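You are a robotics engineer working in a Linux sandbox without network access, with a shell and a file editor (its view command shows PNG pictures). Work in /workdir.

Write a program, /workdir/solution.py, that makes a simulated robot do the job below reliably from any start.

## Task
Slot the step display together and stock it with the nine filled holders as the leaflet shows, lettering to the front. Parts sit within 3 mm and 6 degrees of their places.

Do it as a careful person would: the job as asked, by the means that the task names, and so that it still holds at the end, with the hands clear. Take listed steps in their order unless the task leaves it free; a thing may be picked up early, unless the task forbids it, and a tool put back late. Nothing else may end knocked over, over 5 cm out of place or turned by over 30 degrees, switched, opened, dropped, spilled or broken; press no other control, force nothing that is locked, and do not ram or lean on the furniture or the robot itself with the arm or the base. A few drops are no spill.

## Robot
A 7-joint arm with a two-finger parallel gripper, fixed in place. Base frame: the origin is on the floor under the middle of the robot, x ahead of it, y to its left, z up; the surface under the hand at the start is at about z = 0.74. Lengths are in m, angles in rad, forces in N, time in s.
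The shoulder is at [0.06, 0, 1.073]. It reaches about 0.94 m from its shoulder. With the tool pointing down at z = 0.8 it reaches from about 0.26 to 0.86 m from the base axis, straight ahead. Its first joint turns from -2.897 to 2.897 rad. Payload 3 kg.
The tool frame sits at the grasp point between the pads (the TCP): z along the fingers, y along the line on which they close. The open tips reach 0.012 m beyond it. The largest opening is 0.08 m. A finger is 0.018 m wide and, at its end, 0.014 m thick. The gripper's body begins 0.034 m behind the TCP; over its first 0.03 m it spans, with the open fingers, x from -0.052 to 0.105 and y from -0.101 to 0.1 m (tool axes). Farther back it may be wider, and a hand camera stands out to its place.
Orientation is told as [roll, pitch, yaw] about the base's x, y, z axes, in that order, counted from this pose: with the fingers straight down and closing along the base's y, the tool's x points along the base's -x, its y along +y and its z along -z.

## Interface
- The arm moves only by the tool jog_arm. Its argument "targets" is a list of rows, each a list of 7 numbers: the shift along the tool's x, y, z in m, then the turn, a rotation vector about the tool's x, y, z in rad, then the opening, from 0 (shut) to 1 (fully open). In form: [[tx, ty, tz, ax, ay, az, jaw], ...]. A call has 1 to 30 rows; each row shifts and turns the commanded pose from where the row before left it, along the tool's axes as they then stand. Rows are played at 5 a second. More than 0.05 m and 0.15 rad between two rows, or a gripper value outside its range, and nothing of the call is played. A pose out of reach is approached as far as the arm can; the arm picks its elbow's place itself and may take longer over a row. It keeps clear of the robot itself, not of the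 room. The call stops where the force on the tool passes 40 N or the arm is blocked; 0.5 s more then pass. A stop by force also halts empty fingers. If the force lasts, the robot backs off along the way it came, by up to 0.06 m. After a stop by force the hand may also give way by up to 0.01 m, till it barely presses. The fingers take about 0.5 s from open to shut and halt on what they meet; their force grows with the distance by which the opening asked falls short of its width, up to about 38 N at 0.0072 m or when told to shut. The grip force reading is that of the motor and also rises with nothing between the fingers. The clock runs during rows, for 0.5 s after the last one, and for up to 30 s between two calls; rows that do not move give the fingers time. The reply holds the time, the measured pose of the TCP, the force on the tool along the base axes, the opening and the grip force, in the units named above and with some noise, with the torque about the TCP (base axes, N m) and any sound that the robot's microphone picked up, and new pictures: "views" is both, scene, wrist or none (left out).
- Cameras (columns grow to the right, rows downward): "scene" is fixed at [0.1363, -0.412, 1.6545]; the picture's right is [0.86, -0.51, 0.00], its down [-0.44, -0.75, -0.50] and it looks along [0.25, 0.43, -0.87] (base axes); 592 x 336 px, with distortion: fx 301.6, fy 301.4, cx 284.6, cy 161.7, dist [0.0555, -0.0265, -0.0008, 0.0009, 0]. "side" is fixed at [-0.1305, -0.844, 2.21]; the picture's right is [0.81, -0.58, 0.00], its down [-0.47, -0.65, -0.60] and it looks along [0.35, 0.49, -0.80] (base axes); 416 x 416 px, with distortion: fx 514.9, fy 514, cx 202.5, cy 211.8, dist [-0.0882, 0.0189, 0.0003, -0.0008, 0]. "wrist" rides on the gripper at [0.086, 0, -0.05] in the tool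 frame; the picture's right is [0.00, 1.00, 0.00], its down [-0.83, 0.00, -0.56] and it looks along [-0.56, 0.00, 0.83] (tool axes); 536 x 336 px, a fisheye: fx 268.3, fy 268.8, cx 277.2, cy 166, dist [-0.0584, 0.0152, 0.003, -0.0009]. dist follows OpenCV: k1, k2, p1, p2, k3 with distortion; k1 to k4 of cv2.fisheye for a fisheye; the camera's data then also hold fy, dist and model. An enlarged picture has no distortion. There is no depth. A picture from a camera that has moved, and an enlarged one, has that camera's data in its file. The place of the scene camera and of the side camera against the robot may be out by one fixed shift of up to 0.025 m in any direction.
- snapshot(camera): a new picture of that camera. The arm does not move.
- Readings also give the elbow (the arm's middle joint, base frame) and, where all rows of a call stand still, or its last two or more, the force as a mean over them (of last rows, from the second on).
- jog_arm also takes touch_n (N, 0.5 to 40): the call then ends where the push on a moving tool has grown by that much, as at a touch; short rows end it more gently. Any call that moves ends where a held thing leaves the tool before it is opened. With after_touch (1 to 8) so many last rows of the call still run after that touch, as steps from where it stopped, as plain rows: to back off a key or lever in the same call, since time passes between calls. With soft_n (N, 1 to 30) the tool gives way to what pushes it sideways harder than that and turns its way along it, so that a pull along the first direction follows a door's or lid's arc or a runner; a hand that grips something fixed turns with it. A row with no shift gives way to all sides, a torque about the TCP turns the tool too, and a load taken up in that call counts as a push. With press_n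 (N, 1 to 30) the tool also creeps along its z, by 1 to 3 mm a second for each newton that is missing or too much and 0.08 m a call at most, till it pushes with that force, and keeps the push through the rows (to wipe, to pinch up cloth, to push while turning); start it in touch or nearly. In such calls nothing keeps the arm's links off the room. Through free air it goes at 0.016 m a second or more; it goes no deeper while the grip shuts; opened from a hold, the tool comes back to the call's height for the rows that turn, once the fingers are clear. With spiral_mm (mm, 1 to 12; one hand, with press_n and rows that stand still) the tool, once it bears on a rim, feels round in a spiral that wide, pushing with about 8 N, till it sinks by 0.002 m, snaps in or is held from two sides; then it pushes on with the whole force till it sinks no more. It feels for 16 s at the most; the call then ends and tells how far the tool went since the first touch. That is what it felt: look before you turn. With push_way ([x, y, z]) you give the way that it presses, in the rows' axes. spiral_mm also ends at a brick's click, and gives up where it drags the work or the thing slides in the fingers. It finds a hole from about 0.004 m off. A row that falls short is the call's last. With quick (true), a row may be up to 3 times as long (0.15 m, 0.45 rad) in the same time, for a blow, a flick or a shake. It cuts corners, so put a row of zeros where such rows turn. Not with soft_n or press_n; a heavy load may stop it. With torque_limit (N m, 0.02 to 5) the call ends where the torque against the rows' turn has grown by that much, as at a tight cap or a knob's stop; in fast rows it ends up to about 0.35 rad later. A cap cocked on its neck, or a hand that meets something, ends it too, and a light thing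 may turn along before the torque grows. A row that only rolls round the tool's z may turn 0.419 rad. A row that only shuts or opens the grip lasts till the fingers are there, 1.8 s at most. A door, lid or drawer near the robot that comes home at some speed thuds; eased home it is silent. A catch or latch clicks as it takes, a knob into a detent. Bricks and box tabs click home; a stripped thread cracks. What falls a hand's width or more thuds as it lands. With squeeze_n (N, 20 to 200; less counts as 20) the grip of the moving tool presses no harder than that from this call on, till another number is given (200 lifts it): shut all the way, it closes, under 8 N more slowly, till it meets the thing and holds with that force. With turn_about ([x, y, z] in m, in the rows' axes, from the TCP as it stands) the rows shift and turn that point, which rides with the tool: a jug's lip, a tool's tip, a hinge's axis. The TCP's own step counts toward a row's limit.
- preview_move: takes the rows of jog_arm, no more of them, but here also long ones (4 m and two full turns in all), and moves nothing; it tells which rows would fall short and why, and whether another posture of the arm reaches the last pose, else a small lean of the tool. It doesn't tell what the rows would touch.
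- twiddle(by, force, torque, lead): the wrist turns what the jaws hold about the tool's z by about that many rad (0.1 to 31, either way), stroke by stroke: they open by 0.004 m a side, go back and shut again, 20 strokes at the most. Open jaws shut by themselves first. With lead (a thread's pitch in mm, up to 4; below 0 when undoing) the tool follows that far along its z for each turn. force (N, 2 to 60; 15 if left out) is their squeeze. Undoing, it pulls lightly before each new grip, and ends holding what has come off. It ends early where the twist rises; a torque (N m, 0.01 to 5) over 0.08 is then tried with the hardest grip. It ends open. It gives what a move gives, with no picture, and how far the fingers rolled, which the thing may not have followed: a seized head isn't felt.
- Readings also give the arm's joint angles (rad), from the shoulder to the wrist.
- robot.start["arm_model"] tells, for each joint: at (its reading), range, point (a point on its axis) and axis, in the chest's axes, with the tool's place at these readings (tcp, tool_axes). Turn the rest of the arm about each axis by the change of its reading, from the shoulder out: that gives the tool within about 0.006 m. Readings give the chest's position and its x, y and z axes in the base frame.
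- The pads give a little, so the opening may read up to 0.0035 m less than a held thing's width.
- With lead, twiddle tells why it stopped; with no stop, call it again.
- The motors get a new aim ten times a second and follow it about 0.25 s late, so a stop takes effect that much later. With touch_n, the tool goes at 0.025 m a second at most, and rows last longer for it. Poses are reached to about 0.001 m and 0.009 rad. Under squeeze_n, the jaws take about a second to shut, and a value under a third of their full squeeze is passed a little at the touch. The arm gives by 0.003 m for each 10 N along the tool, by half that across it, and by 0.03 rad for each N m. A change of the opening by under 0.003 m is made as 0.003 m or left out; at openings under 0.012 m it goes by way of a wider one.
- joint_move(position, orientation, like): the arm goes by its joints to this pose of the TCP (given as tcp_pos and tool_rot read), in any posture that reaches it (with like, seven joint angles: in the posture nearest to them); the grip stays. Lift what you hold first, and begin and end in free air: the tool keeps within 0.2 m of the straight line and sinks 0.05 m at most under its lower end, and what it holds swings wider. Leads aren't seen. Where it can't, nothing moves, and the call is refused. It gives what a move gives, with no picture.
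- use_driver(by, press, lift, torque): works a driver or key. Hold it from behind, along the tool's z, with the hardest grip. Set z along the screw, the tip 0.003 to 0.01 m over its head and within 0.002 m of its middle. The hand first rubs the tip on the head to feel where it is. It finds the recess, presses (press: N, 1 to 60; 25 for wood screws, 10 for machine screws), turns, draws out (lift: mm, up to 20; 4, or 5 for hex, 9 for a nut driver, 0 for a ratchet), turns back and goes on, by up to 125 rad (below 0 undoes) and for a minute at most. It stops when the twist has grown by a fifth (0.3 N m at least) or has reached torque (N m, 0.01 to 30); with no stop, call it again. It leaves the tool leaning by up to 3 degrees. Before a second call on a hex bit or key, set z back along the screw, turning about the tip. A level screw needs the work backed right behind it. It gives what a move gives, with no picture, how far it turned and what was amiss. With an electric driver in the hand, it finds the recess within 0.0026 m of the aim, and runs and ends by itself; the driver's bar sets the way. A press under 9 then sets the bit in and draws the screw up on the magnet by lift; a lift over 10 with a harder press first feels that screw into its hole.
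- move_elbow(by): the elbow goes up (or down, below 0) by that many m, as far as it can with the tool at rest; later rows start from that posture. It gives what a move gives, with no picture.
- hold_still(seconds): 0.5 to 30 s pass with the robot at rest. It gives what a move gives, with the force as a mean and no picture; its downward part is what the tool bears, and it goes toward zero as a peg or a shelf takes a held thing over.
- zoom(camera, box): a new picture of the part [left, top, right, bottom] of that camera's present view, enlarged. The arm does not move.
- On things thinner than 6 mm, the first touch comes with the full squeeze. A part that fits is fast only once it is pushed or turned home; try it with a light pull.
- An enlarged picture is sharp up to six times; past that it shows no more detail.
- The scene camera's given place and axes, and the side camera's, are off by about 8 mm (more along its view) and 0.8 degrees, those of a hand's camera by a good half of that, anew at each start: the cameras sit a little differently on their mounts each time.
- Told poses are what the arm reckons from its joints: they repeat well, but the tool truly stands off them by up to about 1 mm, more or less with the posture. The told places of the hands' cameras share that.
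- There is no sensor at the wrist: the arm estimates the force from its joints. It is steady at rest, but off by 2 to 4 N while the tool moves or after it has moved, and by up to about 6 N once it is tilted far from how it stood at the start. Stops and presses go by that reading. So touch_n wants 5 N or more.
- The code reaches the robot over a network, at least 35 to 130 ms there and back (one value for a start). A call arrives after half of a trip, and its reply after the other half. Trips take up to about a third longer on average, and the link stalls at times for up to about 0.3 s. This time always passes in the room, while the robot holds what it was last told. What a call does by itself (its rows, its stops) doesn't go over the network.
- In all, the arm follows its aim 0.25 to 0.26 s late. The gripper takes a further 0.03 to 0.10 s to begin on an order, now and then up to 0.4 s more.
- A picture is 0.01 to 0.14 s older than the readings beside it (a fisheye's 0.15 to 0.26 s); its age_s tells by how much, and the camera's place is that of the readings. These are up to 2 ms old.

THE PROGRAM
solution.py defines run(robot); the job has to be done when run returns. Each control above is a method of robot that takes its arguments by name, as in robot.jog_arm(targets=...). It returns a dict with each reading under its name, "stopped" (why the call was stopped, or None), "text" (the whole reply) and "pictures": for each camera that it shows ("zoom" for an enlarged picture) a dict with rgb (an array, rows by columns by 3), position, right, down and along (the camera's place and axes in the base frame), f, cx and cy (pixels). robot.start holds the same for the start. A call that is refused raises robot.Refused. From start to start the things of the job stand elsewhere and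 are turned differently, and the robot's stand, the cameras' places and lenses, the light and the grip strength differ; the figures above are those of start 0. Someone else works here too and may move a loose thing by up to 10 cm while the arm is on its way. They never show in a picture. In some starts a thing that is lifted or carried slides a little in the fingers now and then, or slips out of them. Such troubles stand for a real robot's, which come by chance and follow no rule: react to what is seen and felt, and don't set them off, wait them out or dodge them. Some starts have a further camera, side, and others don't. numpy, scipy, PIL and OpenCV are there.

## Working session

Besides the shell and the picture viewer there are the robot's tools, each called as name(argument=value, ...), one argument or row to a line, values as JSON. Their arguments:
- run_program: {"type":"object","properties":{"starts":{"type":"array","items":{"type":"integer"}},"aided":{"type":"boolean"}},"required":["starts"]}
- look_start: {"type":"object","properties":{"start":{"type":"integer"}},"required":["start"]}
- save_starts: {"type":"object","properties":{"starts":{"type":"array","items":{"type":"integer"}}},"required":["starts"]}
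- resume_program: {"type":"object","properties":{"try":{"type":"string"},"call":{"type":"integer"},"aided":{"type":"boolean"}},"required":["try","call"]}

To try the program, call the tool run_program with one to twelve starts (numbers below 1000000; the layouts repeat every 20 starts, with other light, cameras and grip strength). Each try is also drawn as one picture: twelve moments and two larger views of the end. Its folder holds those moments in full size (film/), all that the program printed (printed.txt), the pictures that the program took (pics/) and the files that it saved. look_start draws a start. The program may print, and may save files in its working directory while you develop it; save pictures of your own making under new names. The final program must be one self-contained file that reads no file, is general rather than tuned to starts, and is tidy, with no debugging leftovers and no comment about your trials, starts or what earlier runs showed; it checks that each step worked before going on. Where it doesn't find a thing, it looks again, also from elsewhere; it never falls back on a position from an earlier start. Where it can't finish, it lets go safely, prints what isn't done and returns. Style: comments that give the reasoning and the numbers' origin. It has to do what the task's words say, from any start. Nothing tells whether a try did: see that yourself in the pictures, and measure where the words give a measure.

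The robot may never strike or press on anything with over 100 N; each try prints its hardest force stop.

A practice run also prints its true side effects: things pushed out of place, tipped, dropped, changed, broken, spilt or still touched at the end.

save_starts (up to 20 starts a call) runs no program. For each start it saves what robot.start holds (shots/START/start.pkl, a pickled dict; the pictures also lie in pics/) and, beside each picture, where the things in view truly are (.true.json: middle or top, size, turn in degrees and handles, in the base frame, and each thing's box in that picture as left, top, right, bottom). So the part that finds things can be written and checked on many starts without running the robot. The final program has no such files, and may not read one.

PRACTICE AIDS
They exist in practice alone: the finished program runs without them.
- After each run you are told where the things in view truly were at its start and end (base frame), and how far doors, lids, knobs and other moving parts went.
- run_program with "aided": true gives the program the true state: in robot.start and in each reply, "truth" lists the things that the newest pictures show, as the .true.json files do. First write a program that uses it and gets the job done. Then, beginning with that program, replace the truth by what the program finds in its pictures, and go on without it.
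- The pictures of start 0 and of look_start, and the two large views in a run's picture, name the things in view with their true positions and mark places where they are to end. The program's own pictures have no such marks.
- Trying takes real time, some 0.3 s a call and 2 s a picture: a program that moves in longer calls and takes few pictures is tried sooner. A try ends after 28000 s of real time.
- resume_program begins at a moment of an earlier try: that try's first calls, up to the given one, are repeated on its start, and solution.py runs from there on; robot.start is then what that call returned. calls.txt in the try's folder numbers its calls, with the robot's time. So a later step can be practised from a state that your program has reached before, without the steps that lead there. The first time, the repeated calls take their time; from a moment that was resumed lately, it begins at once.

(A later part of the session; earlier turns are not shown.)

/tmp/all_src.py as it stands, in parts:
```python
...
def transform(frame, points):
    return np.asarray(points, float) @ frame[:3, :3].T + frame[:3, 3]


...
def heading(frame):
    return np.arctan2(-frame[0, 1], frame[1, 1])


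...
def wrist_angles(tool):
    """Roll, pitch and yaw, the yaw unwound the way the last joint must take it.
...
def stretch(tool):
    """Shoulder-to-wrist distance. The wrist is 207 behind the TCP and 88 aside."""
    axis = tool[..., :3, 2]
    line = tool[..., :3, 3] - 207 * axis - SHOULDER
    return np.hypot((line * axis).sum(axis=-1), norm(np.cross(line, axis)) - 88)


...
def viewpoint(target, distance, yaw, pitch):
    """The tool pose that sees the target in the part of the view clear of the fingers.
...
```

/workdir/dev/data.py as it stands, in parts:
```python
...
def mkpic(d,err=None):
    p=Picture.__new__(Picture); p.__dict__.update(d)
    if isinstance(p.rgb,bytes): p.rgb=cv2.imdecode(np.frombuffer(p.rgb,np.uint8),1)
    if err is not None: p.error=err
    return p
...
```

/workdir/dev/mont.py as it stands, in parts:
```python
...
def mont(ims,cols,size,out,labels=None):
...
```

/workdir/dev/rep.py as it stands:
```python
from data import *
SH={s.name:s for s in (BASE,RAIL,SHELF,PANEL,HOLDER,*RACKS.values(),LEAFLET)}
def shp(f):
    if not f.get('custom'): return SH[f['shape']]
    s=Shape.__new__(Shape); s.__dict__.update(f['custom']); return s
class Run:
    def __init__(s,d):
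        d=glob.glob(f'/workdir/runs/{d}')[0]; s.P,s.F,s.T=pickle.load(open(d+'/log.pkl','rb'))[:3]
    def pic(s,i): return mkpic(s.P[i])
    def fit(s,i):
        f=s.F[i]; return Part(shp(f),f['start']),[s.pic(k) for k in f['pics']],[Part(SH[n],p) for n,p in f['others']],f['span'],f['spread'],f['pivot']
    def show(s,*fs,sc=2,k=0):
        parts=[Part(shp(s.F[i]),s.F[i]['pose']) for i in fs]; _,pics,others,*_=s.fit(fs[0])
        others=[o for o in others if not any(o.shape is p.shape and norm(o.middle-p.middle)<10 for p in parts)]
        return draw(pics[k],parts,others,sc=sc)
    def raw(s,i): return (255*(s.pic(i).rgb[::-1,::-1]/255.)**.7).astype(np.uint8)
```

run_program(
  starts=[32,33,34,35,36,37,38,39,40,41,43,45],
  aided=true,
)

```text
start 32: the program ran to its end; ended at 812 s after 407 calls; force stops 0; side effects: none; picture: runs/025_start32/film.png
truly, at the start (base frame, m): stepped side panel middle [0.305, 0.653, 0.797], turned -135.0 degrees; stepped side panel middle [0.337, 0.684, 0.797], turned -135.0 degrees; name board middle [0.324, 0.301, 0.759], turned -45.0 degrees; pocket shelf middle [0.14, 0.496, 0.758], turned -45.0 degrees; filled gift holder middle [0.605, 0.212, 0.804], turned -47.0 degrees; filled gift holder middle [0.468, 0.211, 0.804], turned 121.0 degrees; filled gift holder middle [0.733, 0.224, 0.804], turned -33.0 degrees; notched rail middle [0.349, 0.327, 0.759], turned -45.0 degrees; pocket shelf middle [0.197, 0.553, 0.758], turned -45.0 degrees; filled gift holder middle [0.592, 0.083, 0.804], turned -51.0 degrees; filled gift holder middle [0.617, 0.34, 0.804], turned -44.0 degrees; filled gift holder middle [0.534, 0.141, 0.804], turned -37.0 degrees; notched rail middle [0.375, 0.352,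 0.759], turned -45.0 degrees; pocket shelf middle [0.253, 0.61, 0.758], turned -45.0 degrees; filled gift holder middle [0.663, 0.154, 0.804], turned -55.0 degrees; filled gift holder middle [0.675, 0.282, 0.804], turned -48.0 degrees
truly, at the end (base frame, m): stepped side panel middle [0.401, 0.51, 0.801], turned -45.0 degrees; stepped side panel middle [0.533, 0.378, 0.801], turned -45.0 degrees; name board middle [0.364, 0.346, 0.759], turned -45.0 degrees; pocket shelf middle [0.14, 0.496, 0.758], turned -45.0 degrees; filled gift holder middle [0.605, 0.212, 0.804], turned -47.0 degrees; filled gift holder middle [0.468, 0.211, 0.804], turned 121.0 degrees; filled gift holder middle [0.733, 0.224, 0.804], turned -33.0 degrees; notched rail middle [0.323, 0.658, 0.753], turned 137.0 degrees; pocket shelf middle [0.197, 0.553, 0.758], turned -45.0 degrees; filled gift holder middle [0.592, 0.083, 0.804], turned -51.0 degrees; filled gift holder middle [0.617, 0.34, 0.804], turned -44.0 degrees; filled gift holder middle [0.534, 0.141, 0.804], turned -37.0 degrees; notched rail middle [0.375, 0.352, 0.759], turned -45.0 degrees; pocket shelf middle [0.253, 0.61, 0.758], turned -45.0 degrees; filled gift holder middle [0.663, 0.154, 0.804], turned -55.0 degrees; filled gift holder middle [0.675, 0.282, 0.804], turned -48.0 degrees
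seated 2

start 33: the program ran to its end; ended at 778 s after 379 calls; force stops 0; side effects: none; picture: runs/025_start33/film.png
truly, at the start (base frame, m): stepped side panel middle [0.163, 0.653, 0.797], turned -135.0 degrees; stepped side panel middle [0.195, 0.684, 0.797], turned -135.0 degrees; name board middle [0.182, 0.301, 0.759], turned -45.0 degrees; pocket shelf middle [-0.001, 0.496, 0.758], turned -45.0 degrees; filled gift holder middle [0.461, 0.19, 0.804], turned 66.0 degrees; filled gift holder middle [0.335, 0.199, 0.804], turned -40.0 degrees; filled gift holder middle [0.588, 0.208, 0.804], turned -163.0 degrees; notched rail middle [0.208, 0.327, 0.759], turned -45.0 degrees; pocket shelf middle [0.055, 0.553, 0.758], turned -45.0 degrees; filled gift holder middle [0.451, 0.083, 0.804], turned -51.0 degrees; filled gift holder middle [0.494, 0.337, 0.804], turned -137.0 degrees; filled gift holder middle [0.393, 0.141, 0.804], turned -37.0 degrees; notched rail middle [0.233, 0.352, 0.759], turned -45.0 degrees; pocket shelf middle [0.112, 0.61, 0.758], turned -45.0 degrees; filled gift holder middle [0.521, 0.154, 0.804], turned -55.0 degrees; filled gift holder middle [0.534, 0.282, 0.804], turned -48.0 degrees
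truly, at the end (base frame, m): stepped side panel middle [0.259, 0.51, 0.801], turned -45.0 degrees; stepped side panel middle [0.391, 0.379, 0.801], turned -45.0 degrees; name board middle [0.258, 0.371, 0.759], turned -45.0 degrees; pocket shelf middle [-0.001, 0.496, 0.758], turned -45.0 degrees; filled gift holder middle [0.461, 0.19, 0.804], turned 66.0 degrees; filled gift holder middle [0.335, 0.199, 0.804], turned -40.0 degrees; filled gift holder middle [0.588, 0.208, 0.804], turned -163.0 degrees; notched rail middle [0.208, 0.327, 0.759], turned -45.0 degrees; pocket shelf middle [0.056, 0.554, 0.758], turned -47.0 degrees; filled gift holder middle [0.451, 0.083, 0.804], turned -51.0 degrees; filled gift holder middle [0.494, 0.337, 0.804], turned -137.0 degrees; filled gift holder middle [0.393, 0.141, 0.804], turned -37.0 degrees; notched rail middle [0.233, 0.352, 0.759], turned -45.0 degrees; pocket shelf middle [0.112, 0.609, 0.758], turned -45.0 degrees; filled gift holder middle [0.521, 0.154, 0.804], turned -55.0 degrees; filled gift holder middle [0.534, 0.282, 0.804], turned -48.0 degrees
seated 2

start 34: the program ran to its end; ended at 2095 s after 1077 calls; force stops 0; side effects: none; picture: runs/025_start34/film.png
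truly, at the start (base frame, m): stepped side panel middle [0.199, 0.688, 0.797], turned -135.0 degrees; stepped side panel middle [0.231, 0.72, 0.797], turned -135.0 degrees; name board middle [0.218, 0.337, 0.759], turned -45.0 degrees; pocket shelf middle [0.034, 0.532, 0.758], turned -45.0 degrees; filled gift holder middle [0.499, 0.247, 0.804], turned -47.0 degrees; filled gift holder middle [0.382, 0.244, 0.804], turned -143.0 degrees; filled gift holder middle [0.61, 0.268, 0.804], turned 21.0 degrees; notched rail middle [0.243, 0.362, 0.759], turned -45.0 degrees; pocket shelf middle [0.091, 0.588, 0.758], turned -45.0 degrees; filled gift holder middle [0.486, 0.118, 0.804], turned -51.0 degrees; filled gift holder middle [0.511, 0.376, 0.804], turned -44.0 degrees; filled gift holder middle [0.428, 0.176, 0.804], turned -37.0 degrees; notched rail middle [0.269, 0.387, 0.759], turned -45.0 degrees; pocket shelf middle [0.147, 0.645, 0.758], turned -45.0 degrees; filled gift holder middle [0.557, 0.189, 0.804], turned -55.0 degrees; filled gift holder middle [0.569, 0.318, 0.804], turned -48.0 degrees
truly, at the end (base frame, m): stepped side panel middle [0.295, 0.545, 0.801], turned -45.0 degrees; stepped side panel middle [0.427, 0.414, 0.801], turned -45.0 degrees; name board middle [0.308, 0.427, 0.775], turned -45.0 degrees; pocket shelf middle [0.4, 0.519, 0.848], turned -45.0 degrees; filled gift holder middle [0.499, 0.247, 0.804], turned -47.0 degrees; filled gift holder middle [0.382, 0.244, 0.804], turned -143.0 degrees; filled gift holder middle [0.61, 0.268, 0.804], turned 21.0 degrees; notched rail middle [0.387, 0.506, 0.831], turned -45.0 degrees; pocket shelf middle [0.361, 0.48, 0.82], turned -45.0 degrees; filled gift holder middle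 [0.486, 0.118, 0.804], turned -51.0 degrees; filled gift holder middle [0.32, 0.521, 0.878], turned -45.0 degrees; filled gift holder middle [0.365, 0.465, 0.883], turned -45.0 degrees; notched rail middle [0.348, 0.467, 0.803], turned -45.0 degrees; pocket shelf middle [0.322, 0.44, 0.792], turned -45.0 degrees; filled gift holder middle [0.441, 0.479, 0.906], turned -45.0 degrees; filled gift holder middle [0.4, 0.52, 0.906], turned -45.0 degrees
seated 12

start 35: the program ran to its end; ended at 586 s after 313 calls; force stops 0; side effects: none; picture: runs/025_start35/film.png
truly, at the start (base frame, m): stepped side panel middle [0.305, 0.723, 0.797], turned -135.0 degrees; stepped side panel middle [0.337, 0.755, 0.797], turned -135.0 degrees; name board middle [0.324, 0.372, 0.759], turned -45.0 degrees; pocket shelf middle [0.14, 0.567, 0.758], turned -45.0 degrees; filled gift holder middle [0.605, 0.282, 0.804], turned -47.0 degrees; filled gift holder middle [0.47, 0.252, 0.804], turned -135.0 degrees; filled gift holder middle [0.733, 0.295, 0.804], turned -33.0 degrees; notched rail middle [0.349, 0.397, 0.759], turned -45.0 degrees; pocket shelf middle [0.197, 0.624, 0.758], turned -45.0 degrees; filled gift holder middle [0.592, 0.154, 0.804], turned -51.0 degrees; filled gift holder middle [0.62, 0.422, 0.804], turned 102.0 degrees; filled gift holder middle [0.534, 0.212, 0.804], turned -37.0 degrees; notched rail middle [0.375, 0.423, 0.759], turned -45.0 degrees; pocket shelf middle [0.253, 0.68, 0.758], turned -45.0 degrees; filled gift holder middle [0.663, 0.224, 0.804], turned -55.0 degrees; filled gift holder middle [0.668, 0.34, 0.804], turned -79.0 degrees
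truly, at the end (base frame, m): stepped side panel middle [0.401, 0.581, 0.801], turned -45.0 degrees; stepped side panel middle [0.533, 0.449, 0.801], turned -45.0 degrees; name board middle [0.361, 0.415, 0.755], turned -45.0 degrees; pocket shelf middle [0.14, 0.567, 0.758], turned -45.0 degrees; filled gift holder middle [0.605, 0.282, 0.804], turned -47.0 degrees; filled gift holder middle [0.47, 0.252, 0.804], turned -135.0 degrees; filled gift holder middle [0.733, 0.295, 0.804], turned -33.0 degrees; notched rail middle [0.349, 0.398, 0.759], turned -45.0 degrees; pocket shelf middle [0.197, 0.624, 0.758], turned -45.0 degrees; filled gift holder middle [0.592, 0.154, 0.804], turned -51.0 degrees; filled gift holder middle [0.62, 0.422, 0.804], turned 102.0 degrees; filled gift holder middle [0.534, 0.212, 0.804], turned -37.0 degrees; notched rail middle [0.375, 0.423, 0.759], turned -45.0 degrees; pocket shelf middle [0.253, 0.68, 0.758], turned -45.0 degrees; filled gift holder middle [0.663, 0.224, 0.804], turned -55.0 degrees; filled gift holder middle [0.668, 0.34, 0.804], turned -79.0 degrees
seated 2

start 36: the program ran to its end; ended at 211 s after 118 calls; force stops 0; side effects: none; picture: runs/025_start36/film.png
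truly, at the start (base frame, m): stepped side panel middle [0.677, 0.396, 0.797], turned -180.0 degrees; stepped side panel middle [0.722, 0.396, 0.797], turned -180.0 degrees; name board middle [0.442, 0.134, 0.759], turned -90.0 degrees; pocket shelf middle [0.45, 0.402, 0.758], turned -90.0 degrees; filled gift holder middle [0.577, -0.128, 0.804], turned -92.0 degrees; filled gift holder middle [0.48, -0.028, 0.804], turned 38.0 degrees; filled gift holder middle [0.677, -0.21, 0.804], turned -78.0 degrees; notched rail middle [0.478, 0.134, 0.759], turned -90.0 degrees; pocket shelf middle [0.53, 0.402, 0.758], turned -90.0 degrees; filled gift holder middle [0.494, -0.201, 0.804], turned -176.0 degrees; filled gift holder middle [0.677, -0.046, 0.804], turned -89.0 degrees; filled gift holder middle [0.477, -0.128, 0.804], turned -82.0 degrees; notched rail middle [0.514, 0.134, 0.759], turned -90.0 degrees; pocket shelf middle [0.61, 0.402, 0.758], turned -90.0 degrees; filled gift holder middle [0.577, -0.21, 0.804], turned -100.0 degrees; filled gift holder middle [0.677, -0.128, 0.804], turned -93.0 degrees
truly, at the end (base frame, m): stepped side panel middle [0.677, 0.396, 0.797], turned -180.0 degrees; stepped side panel middle [0.722, 0.396, 0.797], turned -180.0 degrees; name board middle [0.442, 0.134, 0.759], turned -90.0 degrees; pocket shelf middle [0.45, 0.402, 0.758], turned -90.0 degrees; filled gift holder middle [0.577, -0.128, 0.804], turned -92.0 degrees; filled gift holder middle [0.48, -0.028, 0.804], turned 38.0 degrees; filled gift holder middle [0.677, -0.21, 0.804], turned -78.0 degrees; notched rail middle [0.478, 0.134, 0.759], turned -90.0 degrees; pocket shelf middle [0.53, 0.402, 0.758], turned -90.0 degrees; filled gift holder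 middle [0.494, -0.201, 0.804], turned -176.0 degrees; filled gift holder middle [0.677, -0.046, 0.804], turned -89.0 degrees; filled gift holder middle [0.477, -0.128, 0.804], turned -82.0 degrees; notched rail middle [0.514, 0.134, 0.759], turned -90.0 degrees; pocket shelf middle [0.61, 0.402, 0.758], turned -90.0 degrees; filled gift holder middle [0.577, -0.21, 0.804], turned -100.0 degrees; filled gift holder middle [0.677, -0.128, 0.804], turned -93.0 degrees
seated 0

start 37: the program ran to its end; ended at 1979 s after 1026 calls; force stops 0; side effects: none; picture: runs/025_start37/film.png
truly, at the start (base frame, m): stepped side panel middle [0.577, 0.396, 0.797], turned -180.0 degrees; stepped side panel middle [0.622, 0.396, 0.797], turned -180.0 degrees; name board middle [0.342, 0.134, 0.759], turned -90.0 degrees; pocket shelf middle [0.35, 0.402, 0.758], turned -90.0 degrees; filled gift holder middle [0.477, -0.128, 0.804], turned -92.0 degrees; filled gift holder middle [0.377, -0.046, 0.804], turned -85.0 degrees; filled gift holder middle [0.587, -0.223, 0.804], turned -11.0 degrees; notched rail middle [0.378, 0.134, 0.759], turned -90.0 degrees; pocket shelf middle [0.43, 0.402, 0.758], turned -90.0 degrees; filled gift holder middle [0.377, -0.21, 0.804], turned -96.0 degrees; filled gift holder middle [0.577, -0.046, 0.804], turned -89.0 degrees; filled gift holder middle [0.377, -0.128, 0.804], turned -82.0 degrees; notched rail middle [0.414, 0.134, 0.759], turned -90.0 degrees; pocket shelf middle [0.51, 0.402, 0.758], turned -90.0 degrees; filled gift holder middle [0.477, -0.21, 0.804], turned -100.0 degrees; filled gift holder middle [0.577, -0.128, 0.804], turned -93.0 degrees
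truly, at the end (base frame, m): stepped side panel middle [0.544, 0.227, 0.801], turned -90.0 degrees; stepped side panel middle [0.544, 0.041, 0.801], turned -90.0 degrees; name board middle [0.469, 0.135, 0.775], turned -90.0 degrees; pocket shelf middle [0.6, 0.134, 0.848], turned -90.0 degrees; filled gift holder middle [0.489, 0.135, 0.85], turned -89.0 degrees; filled gift holder middle [0.489, 0.193, 0.85], turned -90.0 degrees; filled gift holder middle [0.489, 0.077, 0.85], turned -90.0 degrees; notched rail middle [0.581, 0.135, 0.831], turned -90.0 degrees; pocket shelf middle [0.544, 0.134, 0.82], turned -90.0 degrees; filled gift holder middle [0.544, 0.077, 0.878], turned -90.0 degrees; filled gift holder middle [0.544, 0.193, 0.878], turned -90.0 degrees; filled gift holder middle [0.544, 0.134, 0.878], turned -90.0 degrees; notched rail middle [0.526, 0.135, 0.803], turned -90.0 degrees; pocket shelf middle [0.489, 0.135, 0.792], turned -90.0 degrees; filled gift holder middle [0.601, 0.077, 0.906], turned -90.0 degrees; filled gift holder middle [0.6, 0.134, 0.906], turned -90.0 degrees
seated 17

start 38: the program ran to its end; ended at 971 s after 499 calls; force stops 0; side effects: none; picture: runs/025_start38/film.png
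truly, at the start (base frame, m): stepped side panel middle [0.269, 0.688, 0.797], turned -135.0 degrees; stepped side panel middle [0.301, 0.72, 0.797], turned -135.0 degrees; name board middle [0.288, 0.337, 0.759], turned -45.0 degrees; pocket shelf middle [0.105, 0.532, 0.758], turned -45.0 degrees; filled gift holder middle [0.571, 0.23, 0.804], turned 149.0 degrees; filled gift holder middle [0.441, 0.234, 0.804], turned -40.0 degrees; filled gift holder middle [0.698, 0.26, 0.804], turned -33.0 degrees; notched rail middle [0.314, 0.362, 0.759], turned -45.0 degrees; pocket shelf middle [0.161, 0.588, 0.758], turned -45.0 degrees; filled gift holder middle [0.557, 0.118, 0.804], turned -51.0 degrees; filled gift holder middle [0.582, 0.376, 0.804], turned -44.0 degrees; filled gift holder middle [0.499, 0.176, 0.804], turned -37.0 degrees; notched rail middle [0.339, 0.387, 0.759], turned -45.0 degrees; pocket shelf middle [0.218, 0.645, 0.758], turned -45.0 degrees; filled gift holder middle [0.627, 0.189, 0.804], turned -55.0 degrees; filled gift holder middle [0.64, 0.318, 0.804], turned -48.0 degrees
truly, at the end (base frame, m): stepped side panel middle [0.366, 0.546, 0.801], turned -45.0 degrees; stepped side panel middle [0.497, 0.414, 0.801], turned -45.0 degrees; name board middle [0.378, 0.427, 0.775], turned -45.0 degrees; pocket shelf middle [0.105, 0.532, 0.758], turned -45.0 degrees; filled gift holder middle [0.57, 0.23, 0.804], turned 149.0 degrees; filled gift holder middle [0.441, 0.234, 0.804], turned -40.0 degrees; filled gift holder middle [0.698, 0.26, 0.804], turned -33.0 degrees; notched rail middle [0.418, 0.467, 0.803], turned -45.0 degrees; pocket shelf middle [0.161, 0.588, 0.758], turned -45.0 degrees; filled gift holder middle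 [0.557, 0.118, 0.804], turned -51.0 degrees; filled gift holder middle [0.582, 0.376, 0.804], turned -44.0 degrees; filled gift holder middle [0.499, 0.176, 0.804], turned -37.0 degrees; notched rail middle [0.375, 0.4, 0.759], turned -45.0 degrees; pocket shelf middle [0.218, 0.645, 0.758], turned -45.0 degrees; filled gift holder middle [0.627, 0.189, 0.804], turned -55.0 degrees; filled gift holder middle [0.64, 0.318, 0.804], turned -48.0 degrees
seated 4

start 39: the program ran to its end; ended at 849 s after 445 calls; force stops 0; side effects: none; picture: runs/025_start39/film.png
truly, at the start (base frame, m): stepped side panel middle [0.199, 0.688, 0.797], turned -135.0 degrees; stepped side panel middle [0.231, 0.72, 0.797], turned -135.0 degrees; name board middle [0.218, 0.337, 0.759], turned -45.0 degrees; pocket shelf middle [0.034, 0.532, 0.758], turned -45.0 degrees; filled gift holder middle [0.501, 0.258, 0.804], turned 7.0 degrees; filled gift holder middle [0.37, 0.234, 0.804], turned -40.0 degrees; filled gift holder middle [0.627, 0.26, 0.804], turned -33.0 degrees; notched rail middle [0.243, 0.362, 0.759], turned -45.0 degrees; pocket shelf middle [0.091, 0.588, 0.758], turned -45.0 degrees; filled gift holder middle [0.497, 0.128, 0.804], turned 47.0 degrees; filled gift holder middle [0.511, 0.376, 0.804], turned -44.0 degrees; filled gift holder middle [0.428, 0.176, 0.804], turned -37.0 degrees; notched rail middle [0.269, 0.387, 0.759], turned -45.0 degrees; pocket shelf middle [0.147, 0.645, 0.758], turned -45.0 degrees; filled gift holder middle [0.557, 0.189, 0.804], turned -55.0 degrees; filled gift holder middle [0.582, 0.317, 0.804], turned 59.0 degrees
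truly, at the end (base frame, m): stepped side panel middle [0.295, 0.546, 0.801], turned -45.0 degrees; stepped side panel middle [0.426, 0.414, 0.801], turned -45.0 degrees; name board middle [0.307, 0.427, 0.775], turned -45.0 degrees; pocket shelf middle [0.034, 0.532, 0.758], turned -45.0 degrees; filled gift holder middle [0.501, 0.258, 0.804], turned 7.0 degrees; filled gift holder middle [0.37, 0.234, 0.804], turned -40.0 degrees; filled gift holder middle [0.627, 0.26, 0.804], turned -33.0 degrees; notched rail middle [0.347, 0.467, 0.803], turned -45.0 degrees; pocket shelf middle [0.091, 0.588, 0.758], turned -45.0 degrees; filled gift holder middle [0.497, 0.128, 0.804], turned 47.0 degrees; filled gift holder middle [0.511, 0.376, 0.804], turned -44.0 degrees; filled gift holder middle [0.428, 0.176, 0.804], turned -37.0 degrees; notched rail middle [0.288, 0.408, 0.759], turned -45.0 degrees; pocket shelf middle [0.147, 0.645, 0.758], turned -46.0 degrees; filled gift holder middle [0.557, 0.189, 0.804], turned -55.0 degrees; filled gift holder middle [0.582, 0.317, 0.804], turned 59.0 degrees
seated 4

start 40: the program ran to its end; ended at 2780 s after 1119 calls; force stops 0; side effects: none; picture: runs/025_start40/film.png
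truly, at the start (base frame, m): stepped side panel middle [0.577, 0.296, 0.797], turned -180.0 degrees; stepped side panel middle [0.622, 0.296, 0.797], turned -180.0 degrees; name board middle [0.342, 0.034, 0.759], turned -90.0 degrees; pocket shelf middle [0.35, 0.302, 0.758], turned -90.0 degrees; filled gift holder middle [0.477, -0.228, 0.804], turned -92.0 degrees; filled gift holder middle [0.377, -0.146, 0.804], turned -85.0 degrees; filled gift holder middle [0.577, -0.31, 0.804], turned -78.0 degrees; notched rail middle [0.378, 0.034, 0.759], turned -90.0 degrees; pocket shelf middle [0.43, 0.302, 0.758], turned -90.0 degrees; filled gift holder middle [0.377, -0.31, 0.804], turned -96.0 degrees; filled gift holder middle [0.574, -0.163, 0.804], turned 3.0 degrees; filled gift holder middle [0.37, -0.235, 0.804], turned 178.0 degrees; notched rail middle [0.414, 0.034, 0.759], turned -90.0 degrees; pocket shelf middle [0.51, 0.302, 0.758], turned -90.0 degrees; filled gift holder middle [0.477, -0.31, 0.804], turned -100.0 degrees; filled gift holder middle [0.577, -0.228, 0.804], turned -93.0 degrees
truly, at the end (base frame, m): stepped side panel middle [0.546, 0.128, 0.801], turned -91.0 degrees; stepped side panel middle [0.543, -0.058, 0.801], turned -91.0 degrees; name board middle [0.561, 0.1, 1.007], turned 121.0 degrees; pocket shelf middle [0.35, 0.302, 0.758], turned -90.0 degrees; filled gift holder middle [0.477, -0.228, 0.804], turned -92.0 degrees; filled gift holder middle [0.377, -0.146, 0.804], turned -85.0 degrees; filled gift holder middle [0.577, -0.31, 0.804], turned -78.0 degrees; notched rail middle [0.378, 0.034, 0.759], turned -90.0 degrees; pocket shelf middle [0.429, 0.302, 0.758], turned -88.0 degrees; filled gift holder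 middle [0.377, -0.31, 0.804], turned -96.0 degrees; filled gift holder middle [0.574, -0.163, 0.804], turned 3.0 degrees; filled gift holder middle [0.37, -0.235, 0.804], turned 178.0 degrees; notched rail middle [0.504, 0.211, 0.765], turned -134.0 degrees; pocket shelf middle [0.51, 0.302, 0.758], turned -90.0 degrees; filled gift holder middle [0.477, -0.31, 0.804], turned -100.0 degrees; filled gift holder middle [0.577, -0.228, 0.804], turned -93.0 degrees
seated 1

start 41: the program ran to its end; ended at 742 s after 381 calls; force stops 0; side effects: none; picture: runs/025_start41/film.png
truly, at the start (base frame, m): stepped side panel middle [0.234, 0.794, 0.797], turned -135.0 degrees; stepped side panel middle [0.266, 0.826, 0.797], turned -135.0 degrees; name board middle [0.253, 0.443, 0.759], turned -45.0 degrees; pocket shelf middle [0.069, 0.638, 0.758], turned -45.0 degrees; filled gift holder middle [0.534, 0.353, 0.804], turned -47.0 degrees; filled gift holder middle [0.405, 0.354, 0.804], turned 123.0 degrees; filled gift holder middle [0.663, 0.366, 0.804], turned -33.0 degrees; notched rail middle [0.279, 0.468, 0.759], turned -45.0 degrees; pocket shelf middle [0.126, 0.694, 0.758], turned -45.0 degrees; filled gift holder middle [0.497, 0.235, 0.804], turned -108.0 degrees; filled gift holder middle [0.54, 0.476, 0.804], turned -165.0 degrees; filled gift holder middle [0.474, 0.297, 0.804], turned 35.0 degrees; notched rail middle [0.304, 0.494, 0.759], turned -45.0 degrees; pocket shelf middle [0.182, 0.751, 0.758], turned -45.0 degrees; filled gift holder middle [0.592, 0.295, 0.804], turned -55.0 degrees; filled gift holder middle [0.605, 0.424, 0.804], turned -48.0 degrees
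truly, at the end (base frame, m): stepped side panel middle [0.33, 0.651, 0.801], turned -45.0 degrees; stepped side panel middle [0.462, 0.52, 0.801], turned -45.0 degrees; name board middle [0.326, 0.513, 0.759], turned -44.0 degrees; pocket shelf middle [0.069, 0.638, 0.758], turned -45.0 degrees; filled gift holder middle [0.534, 0.353, 0.804], turned -47.0 degrees; filled gift holder middle [0.405, 0.354, 0.804], turned 123.0 degrees; filled gift holder middle [0.663, 0.366, 0.804], turned -33.0 degrees; notched rail middle [0.279, 0.468, 0.759], turned -45.0 degrees; pocket shelf middle [0.126, 0.694, 0.758], turned -45.0 degrees; filled gift holder middle [0.497, 0.235, 0.804], turned -108.0 degrees; filled gift holder middle [0.54, 0.476, 0.804], turned -165.0 degrees; filled gift holder middle [0.474, 0.297, 0.804], turned 35.0 degrees; notched rail middle [0.304, 0.494, 0.759], turned -45.0 degrees; pocket shelf middle [0.182, 0.751, 0.758], turned -45.0 degrees; filled gift holder middle [0.592, 0.295, 0.804], turned -55.0 degrees; filled gift holder middle [0.605, 0.424, 0.804], turned -48.0 degrees
seated 2

start 43: the program ran to its end; ended at 2265 s after 1131 calls; force stops 0; side effects: none; picture: runs/025_start43/film.png
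truly, at the start (base frame, m): stepped side panel middle [0.627, 0.296, 0.797], turned 180.0 degrees; stepped side panel middle [0.672, 0.296, 0.797], turned 180.0 degrees; name board middle [0.392, 0.034, 0.759], turned -90.0 degrees; pocket shelf middle [0.4, 0.302, 0.758], turned -90.0 degrees; filled gift holder middle [0.527, -0.228, 0.804], turned -92.0 degrees; filled gift holder middle [0.427, -0.146, 0.804], turned -85.0 degrees; filled gift holder middle [0.627, -0.31, 0.804], turned -78.0 degrees; notched rail middle [0.428, 0.034, 0.759], turned -90.0 degrees; pocket shelf middle [0.48, 0.302, 0.758], turned -90.0 degrees; filled gift holder middle [0.444, -0.311, 0.804], turned 140.0 degrees; filled gift holder middle [0.62, -0.14, 0.804], turned 78.0 degrees; filled gift holder middle [0.442, -0.211, 0.804], turned -91.0 degrees; notched rail middle [0.464, 0.034, 0.759], turned -90.0 degrees; pocket shelf middle [0.56, 0.302, 0.758], turned -90.0 degrees; filled gift holder middle [0.527, -0.31, 0.804], turned -100.0 degrees; filled gift holder middle [0.627, -0.228, 0.804], turned -93.0 degrees
truly, at the end (base frame, m): stepped side panel middle [0.594, 0.127, 0.801], turned -90.0 degrees; stepped side panel middle [0.594, -0.059, 0.801], turned -90.0 degrees; name board middle [0.52, 0.034, 0.775], turned -90.0 degrees; pocket shelf middle [0.65, 0.034, 0.848], turned -90.0 degrees; filled gift holder middle [0.519, 0.392, 0.804], turned -90.0 degrees; filled gift holder middle [0.475, 0.176, 0.763], turned 133.0 degrees; filled gift holder middle [0.627, -0.31, 0.804], turned -78.0 degrees; notched rail middle [0.631, 0.034, 0.831], turned -90.0 degrees; pocket shelf middle [0.595, 0.034, 0.82], turned -90.0 degrees; filled gift holder middle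 [0.595, -0.024, 0.878], turned -90.0 degrees; filled gift holder middle [0.595, 0.092, 0.878], turned -90.0 degrees; filled gift holder middle [0.594, 0.034, 0.878], turned -90.0 degrees; notched rail middle [0.575, 0.034, 0.803], turned -90.0 degrees; pocket shelf middle [0.539, 0.034, 0.792], turned -90.0 degrees; filled gift holder middle [0.651, -0.024, 0.906], turned -90.0 degrees; filled gift holder middle [0.65, 0.034, 0.906], turned -90.0 degrees
seated 14

start 45: the program ran to its end; ended at 947 s after 474 calls; force stops 0; side effects: none; picture: runs/025_start45/film.png
truly, at the start (base frame, m): stepped side panel middle [0.305, 0.723, 0.797], turned -135.0 degrees; stepped side panel middle [0.337, 0.755, 0.797], turned -135.0 degrees; name board middle [0.324, 0.372, 0.759], turned -45.0 degrees; pocket shelf middle [0.14, 0.567, 0.758], turned -45.0 degrees; filled gift holder middle [0.605, 0.282, 0.804], turned -47.0 degrees; filled gift holder middle [0.476, 0.27, 0.804], turned -40.0 degrees; filled gift holder middle [0.733, 0.295, 0.804], turned -33.0 degrees; notched rail middle [0.349, 0.397, 0.759], turned -45.0 degrees; pocket shelf middle [0.197, 0.624, 0.758], turned -45.0 degrees; filled gift holder middle [0.592, 0.154, 0.804], turned -51.0 degrees; filled gift holder middle [0.617, 0.411, 0.804], turned -44.0 degrees; filled gift holder middle [0.534, 0.212, 0.804], turned -37.0 degrees; notched rail middle [0.375, 0.423, 0.759], turned -45.0 degrees; pocket shelf middle [0.253, 0.68, 0.758], turned -45.0 degrees; filled gift holder middle [0.68, 0.216, 0.804], turned 66.0 degrees; filled gift holder middle [0.675, 0.353, 0.804], turned -48.0 degrees
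truly, at the end (base frame, m): stepped side panel middle [0.401, 0.581, 0.801], turned -45.0 degrees; stepped side panel middle [0.532, 0.449, 0.801], turned -45.0 degrees; name board middle [0.414, 0.462, 0.775], turned -45.0 degrees; pocket shelf middle [0.14, 0.567, 0.758], turned -45.0 degrees; filled gift holder middle [0.605, 0.282, 0.804], turned -47.0 degrees; filled gift holder middle [0.476, 0.27, 0.804], turned -40.0 degrees; filled gift holder middle [0.733, 0.295, 0.804], turned -33.0 degrees; notched rail middle [0.39, 0.433, 0.759], turned -45.0 degrees; pocket shelf middle [0.197, 0.624, 0.758], turned -45.0 degrees; filled gift holder middle [0.592, 0.154, 0.804], turned -51.0 degrees; filled gift holder middle [0.617, 0.411, 0.804], turned -44.0 degrees; filled gift holder middle [0.534, 0.212, 0.804], turned -37.0 degrees; notched rail middle [0.453, 0.502, 0.803], turned -45.0 degrees; pocket shelf middle [0.253, 0.68, 0.758], turned -45.0 degrees; filled gift holder middle [0.68, 0.216, 0.804], turned 66.0 degrees; filled gift holder middle [0.675, 0.353, 0.804], turned -48.0 degrees
seated 4
```

```bash
cd /workdir; echo "## 36"; grep -v "align\|found\|still" runs/025_start36/log.txt | cut -c1-150 | head -8; for s in 38 41 33; do echo "## $s"; dev/ev 025 $s 40 | sed -n '/DROP rail/,$p' | head -7; done
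```

```text
## 36
c2 p0 f-1 mat [344.00 824.00] 0.41
c19 p5 f-1 !! {'out of reach, approached as far as the arm can': "row 15 (row 15: the arm would meet the robot's body; short by 0.018 m and 0.07 rad)"
c19 p5 f-1 !! SETBACK a pose is out of reach
c21 p5 f-1 mat [344.00 824.00] 0.41
c38 p10 f-1 !! {'out of reach, approached as far as the arm can': 'row 16 (row 16: joint 2 at its end (1 is at the shoulder); short by 0.029 m and 0.1
c38 p10 f-1 !! SETBACK a pose is out of reach
c39 p10 f-1    unsettled [0.07 0.00 -0.19 1.38 -0.00 -3.75]
c41 p10 f-1 mat [344.00 824.00] 0.41
## 38
p28 f144 == DROP rail 5 [-146 -15 52]
p42 f197  SEARCH rail green 0.78 [-164 -5.51 26] [-0.01 -0.00 1.00] 
p45 f216 == front rail 353
p51 f237 == middle rail 394
p53 f240 == DROP rail 4 [-77 -4.75 75]
p67 f283  SEARCH rail plain 0.87 [-95 -16 1.15] [0.01 0.00 1.00] 
p69 f299 == middle rail 532
## 41
p47 f188 == DROP rail 11 [-84 -1.81 75]
p61 f231  SEARCH rail green 0.85 [-100 -1.72 0.65] [0.00 -0.00 1.00] 
p64 f250 !! no rescue rail 0
p64 f250 !! SETBACK no part for the front rail is in sight and in reach
p73 f271 !! no rescue rail 0
p73 f271 !! SETBACK no part for the front rail is in sight and in reach
p84 f292 !! no rescue rail 0
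## 33
p48 f204 == DROP rail 11 [-83 -5.11 75]
p62 f248  SEARCH rail green 0.89 [-99 -3.97 1.11] [0.00 -0.00 1.00] 
p65 f267 !! no rescue rail 0
p65 f267 !! SETBACK no part for the front rail is in sight and in reach
p74 f288 !! no rescue rail 0
p74 f288 !! SETBACK no part for the front rail is in sight and in reach
p85 f309 !! no rescue rail 0
```

```bash
cd /workdir && dev/ev 025 38 40 " pick| down|shut" | sed -n '/p69/,$p' | head -9 | cut -c1-110; for s in 32 35 39 45; do echo "## $s"; dev/ev 025 $s 60 | sed -n '/DROP rail/,$p' | awk '!/no part for|no rescue/ || !seen[$4]++' | head -11 | cut -c1-90; done; cat > /tmp/t4.py <<'EOF'
from rep import *
a=Run('025_start41').raw(58); R=Run('025_start36'); mont([a,Run('025_start38').raw(64)],2,400,'/tmp/a.png')
for i in range(1,6): t=R.P[i]['tool']; print(t[:3,3],wrist_angles(t),stretch(t).round(),t[:3,3]-207*t[:3,2])
m=R.P[3]['mat']; print(m[:3,3])
for p in (0,.5): t=viewpoint(transform(m,(0,-240,10)),430,heading(m),p); print(t[:3,3],wrist_angles(t),stretch(t).round(),t[:3,3]-207*t[:3,2])
EOF
dev/py /tmp/t4.py; sed -n '17,20p' runs/025_start36/calls.txt | cut -c1-250
```

```text
p69 f299 == middle rail 532
p70 f300  pick 0.87 [0.02 -0.15 -0.07 0.09 -2.06 1.08]
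p70 f300  down [0.10 0.24 -0.42 0.90 3.24 3.43] [0.00 -1.10 2.60]
p70 f300  shut 3.40 45 [-0.30 -2.30 2.30]
p71 f302 !! SETBACK stopped in row 5: the held thing left the tool
p85 f343  SEARCH rail plain 0.89 [-159 -6.47 8.68] [0.01 0.00 1.00] 
p87 f359 == middle rail 671
p88 f360  pick 0.86 [0.09 0.08 -0.06 0.30 0.32 -0.32]
p88 f360  down [0.28 0.20 0.29 -7.01 0.50 -1.59] [-1.10 -0.90 2.20]
## 32
p28 f105 == DROP rail 7 [-124 4.59 50]
p42 f152  SEARCH rail green 0.87 [-142 3.15 0.79] [0.00 -0.00 1.00] 
p45 f171 !! no rescue rail 0
p45 f171 == RESCUE rail 4 True 0.01 -0.01 [-0.00 30 -4.65]
p48 f176  set down True [-0.29 -0.80 -1.33 4.83 -3.81 -6.10] [-1.30 1.40 1.70]
p56 f219  SEARCH rail plain 0.75 [49 253 -4.62] [0.95 0.01 0.32] 
p57 f219 !! SETBACK no part for the front rail is in sight and in reach
## 35
p28 f124 == DROP rail 3 [-165 4.65 51]
p42 f177  SEARCH rail green 0.76 [-144 3.88 -2.89] [-1.00 0.00 0.10] 
p45 f196 !! no rescue rail 0
p46 f196 !! SETBACK no part for the front rail is in sight and in reach
## 39
p51 f207 == DROP rail 11 [-84 -2.48 75]
p65 f248  SEARCH rail plain 0.85 [-101 0.88 0.52] [0.01 -0.00 1.00] 
p67 f264 == middle rail 546
p73 f277 !! no rescue rail 0
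p73 f277 !! SETBACK no part for the back rail is in sight and in reach
## 45
p28 f144 == DROP rail 13 [-74 -0.04 75]
p42 f194  SEARCH rail green 0.86 [-86 -2.55 12] [-0.01 -0.00 1.00] 
p45 f213 == front rail 357
p51 f226 == middle rail 397
p53 f229 == DROP rail 12 [-18 0.46 103]
p67 f274  SEARCH rail plain 0.79 [-23 -3.09 70] [-0.00 -0.00 1.00] 
p69 f290 == middle rail 544
p75 f303 == back rail 585
p77 f314 == DROP rail 5 [-105 -2.72 67]
p91 f353  SEARCH rail plain 0.90 [-111 -3.22 0.46] [0.00 -0.00 1.00] 
p93 f370 !! no rescue rail 0
[ 622.36  144.35 1138.98] [ 0.    0.35 -0.  ] 636.0 [ 693.54  143.88 1333.35]
[ 530.1   197.23 1138.15] [-0.    0.35  0.4 ] 576.0 [ 595.33  225.19 1332.59]
[ 509.11 -242.51 1138.94] [ 0.    0.35 -0.5 ] 576.0 [ 570.61 -276.09 1333.72]
[ 199.36  488.69 1139.97] [0.   0.35 1.3 ] 576.0 [ 218.91  557.15 1334.34]
[ 150.31 -497.89 1136.48] [ 0.    0.35 -1.4 ] 572.0 [ 162.32 -567.74 1330.96]
17 32.1 s hold_still
18 32.2 s snapshot
19 35.9 s jog_arm
20 37.0 s hold_stillTraceback (most recent call last):
  File "/tmp/t4.py", line 4, in <module>
    m=R.P[3]['mat']; print(m[:3,3])
                           ~^^^^^^
TypeError: 'NoneType' object is not subscriptable
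```

View /tmp/a.png

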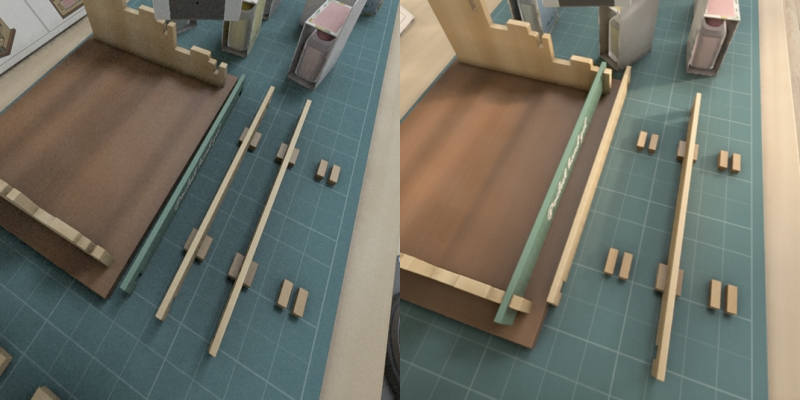

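```bash
cd /workdir && cat > /tmp/t6.py <<'EOF'
from rep import *
import os
rows=[]
for d in sorted(glob.glob('/workdir/runs/02[2345]_*'))+sorted(glob.glob('/workdir/runs/017_*')):
    try: R=Run(os.path.basename(d))
    except Exception: continue
    rows.append((os.path.basename(d),R.P[1]))
pickle.dump(rows,open('/tmp/glances.pkl','wb'))
out=[]
for n,p in rows:
    rgb=mkpic(p).rgb[120:250,120:430].astype(float)+4; r,g,b=rgb.reshape(-1,3).T; m=g/r>np.percentile(g/r,70)
    out.append((np.median(g[m]/r[m]).round(2),np.median(b[m]/r[m]).round(2),np.median(b[m]/g[m]).round(2),n))
out.sort(); [print(*o) for o in out[:5]+out[-3:]]; print(len(out)); print(*sorted(out,key=lambda o:o[1])[0]); print(*sorted(out,key=lambda o:o[2])[-1])
D=dict(rows); mont([mkpic(D['025_start36']).rgb,mkpic(D[out[-1][3]]).rgb],2,400,'/tmp/a.png')
EOF
dev/py /tmp/t6.py; ls shots | wc -l
```

```text
1.2 1.11 0.93 025_start36
1.25 1.21 0.97 022_start14
1.25 1.21 0.97 024_start21606
1.25 1.24 1.0 024_start21101
1.26 1.19 0.94 017_start8615
1.43 1.48 1.03 025_start34
1.43 1.5 1.04 022_start0
1.43 1.5 1.05 022_start5
49
1.2 1.11 0.93 025_start36
1.39 1.55 1.11 017_start3102
20
```

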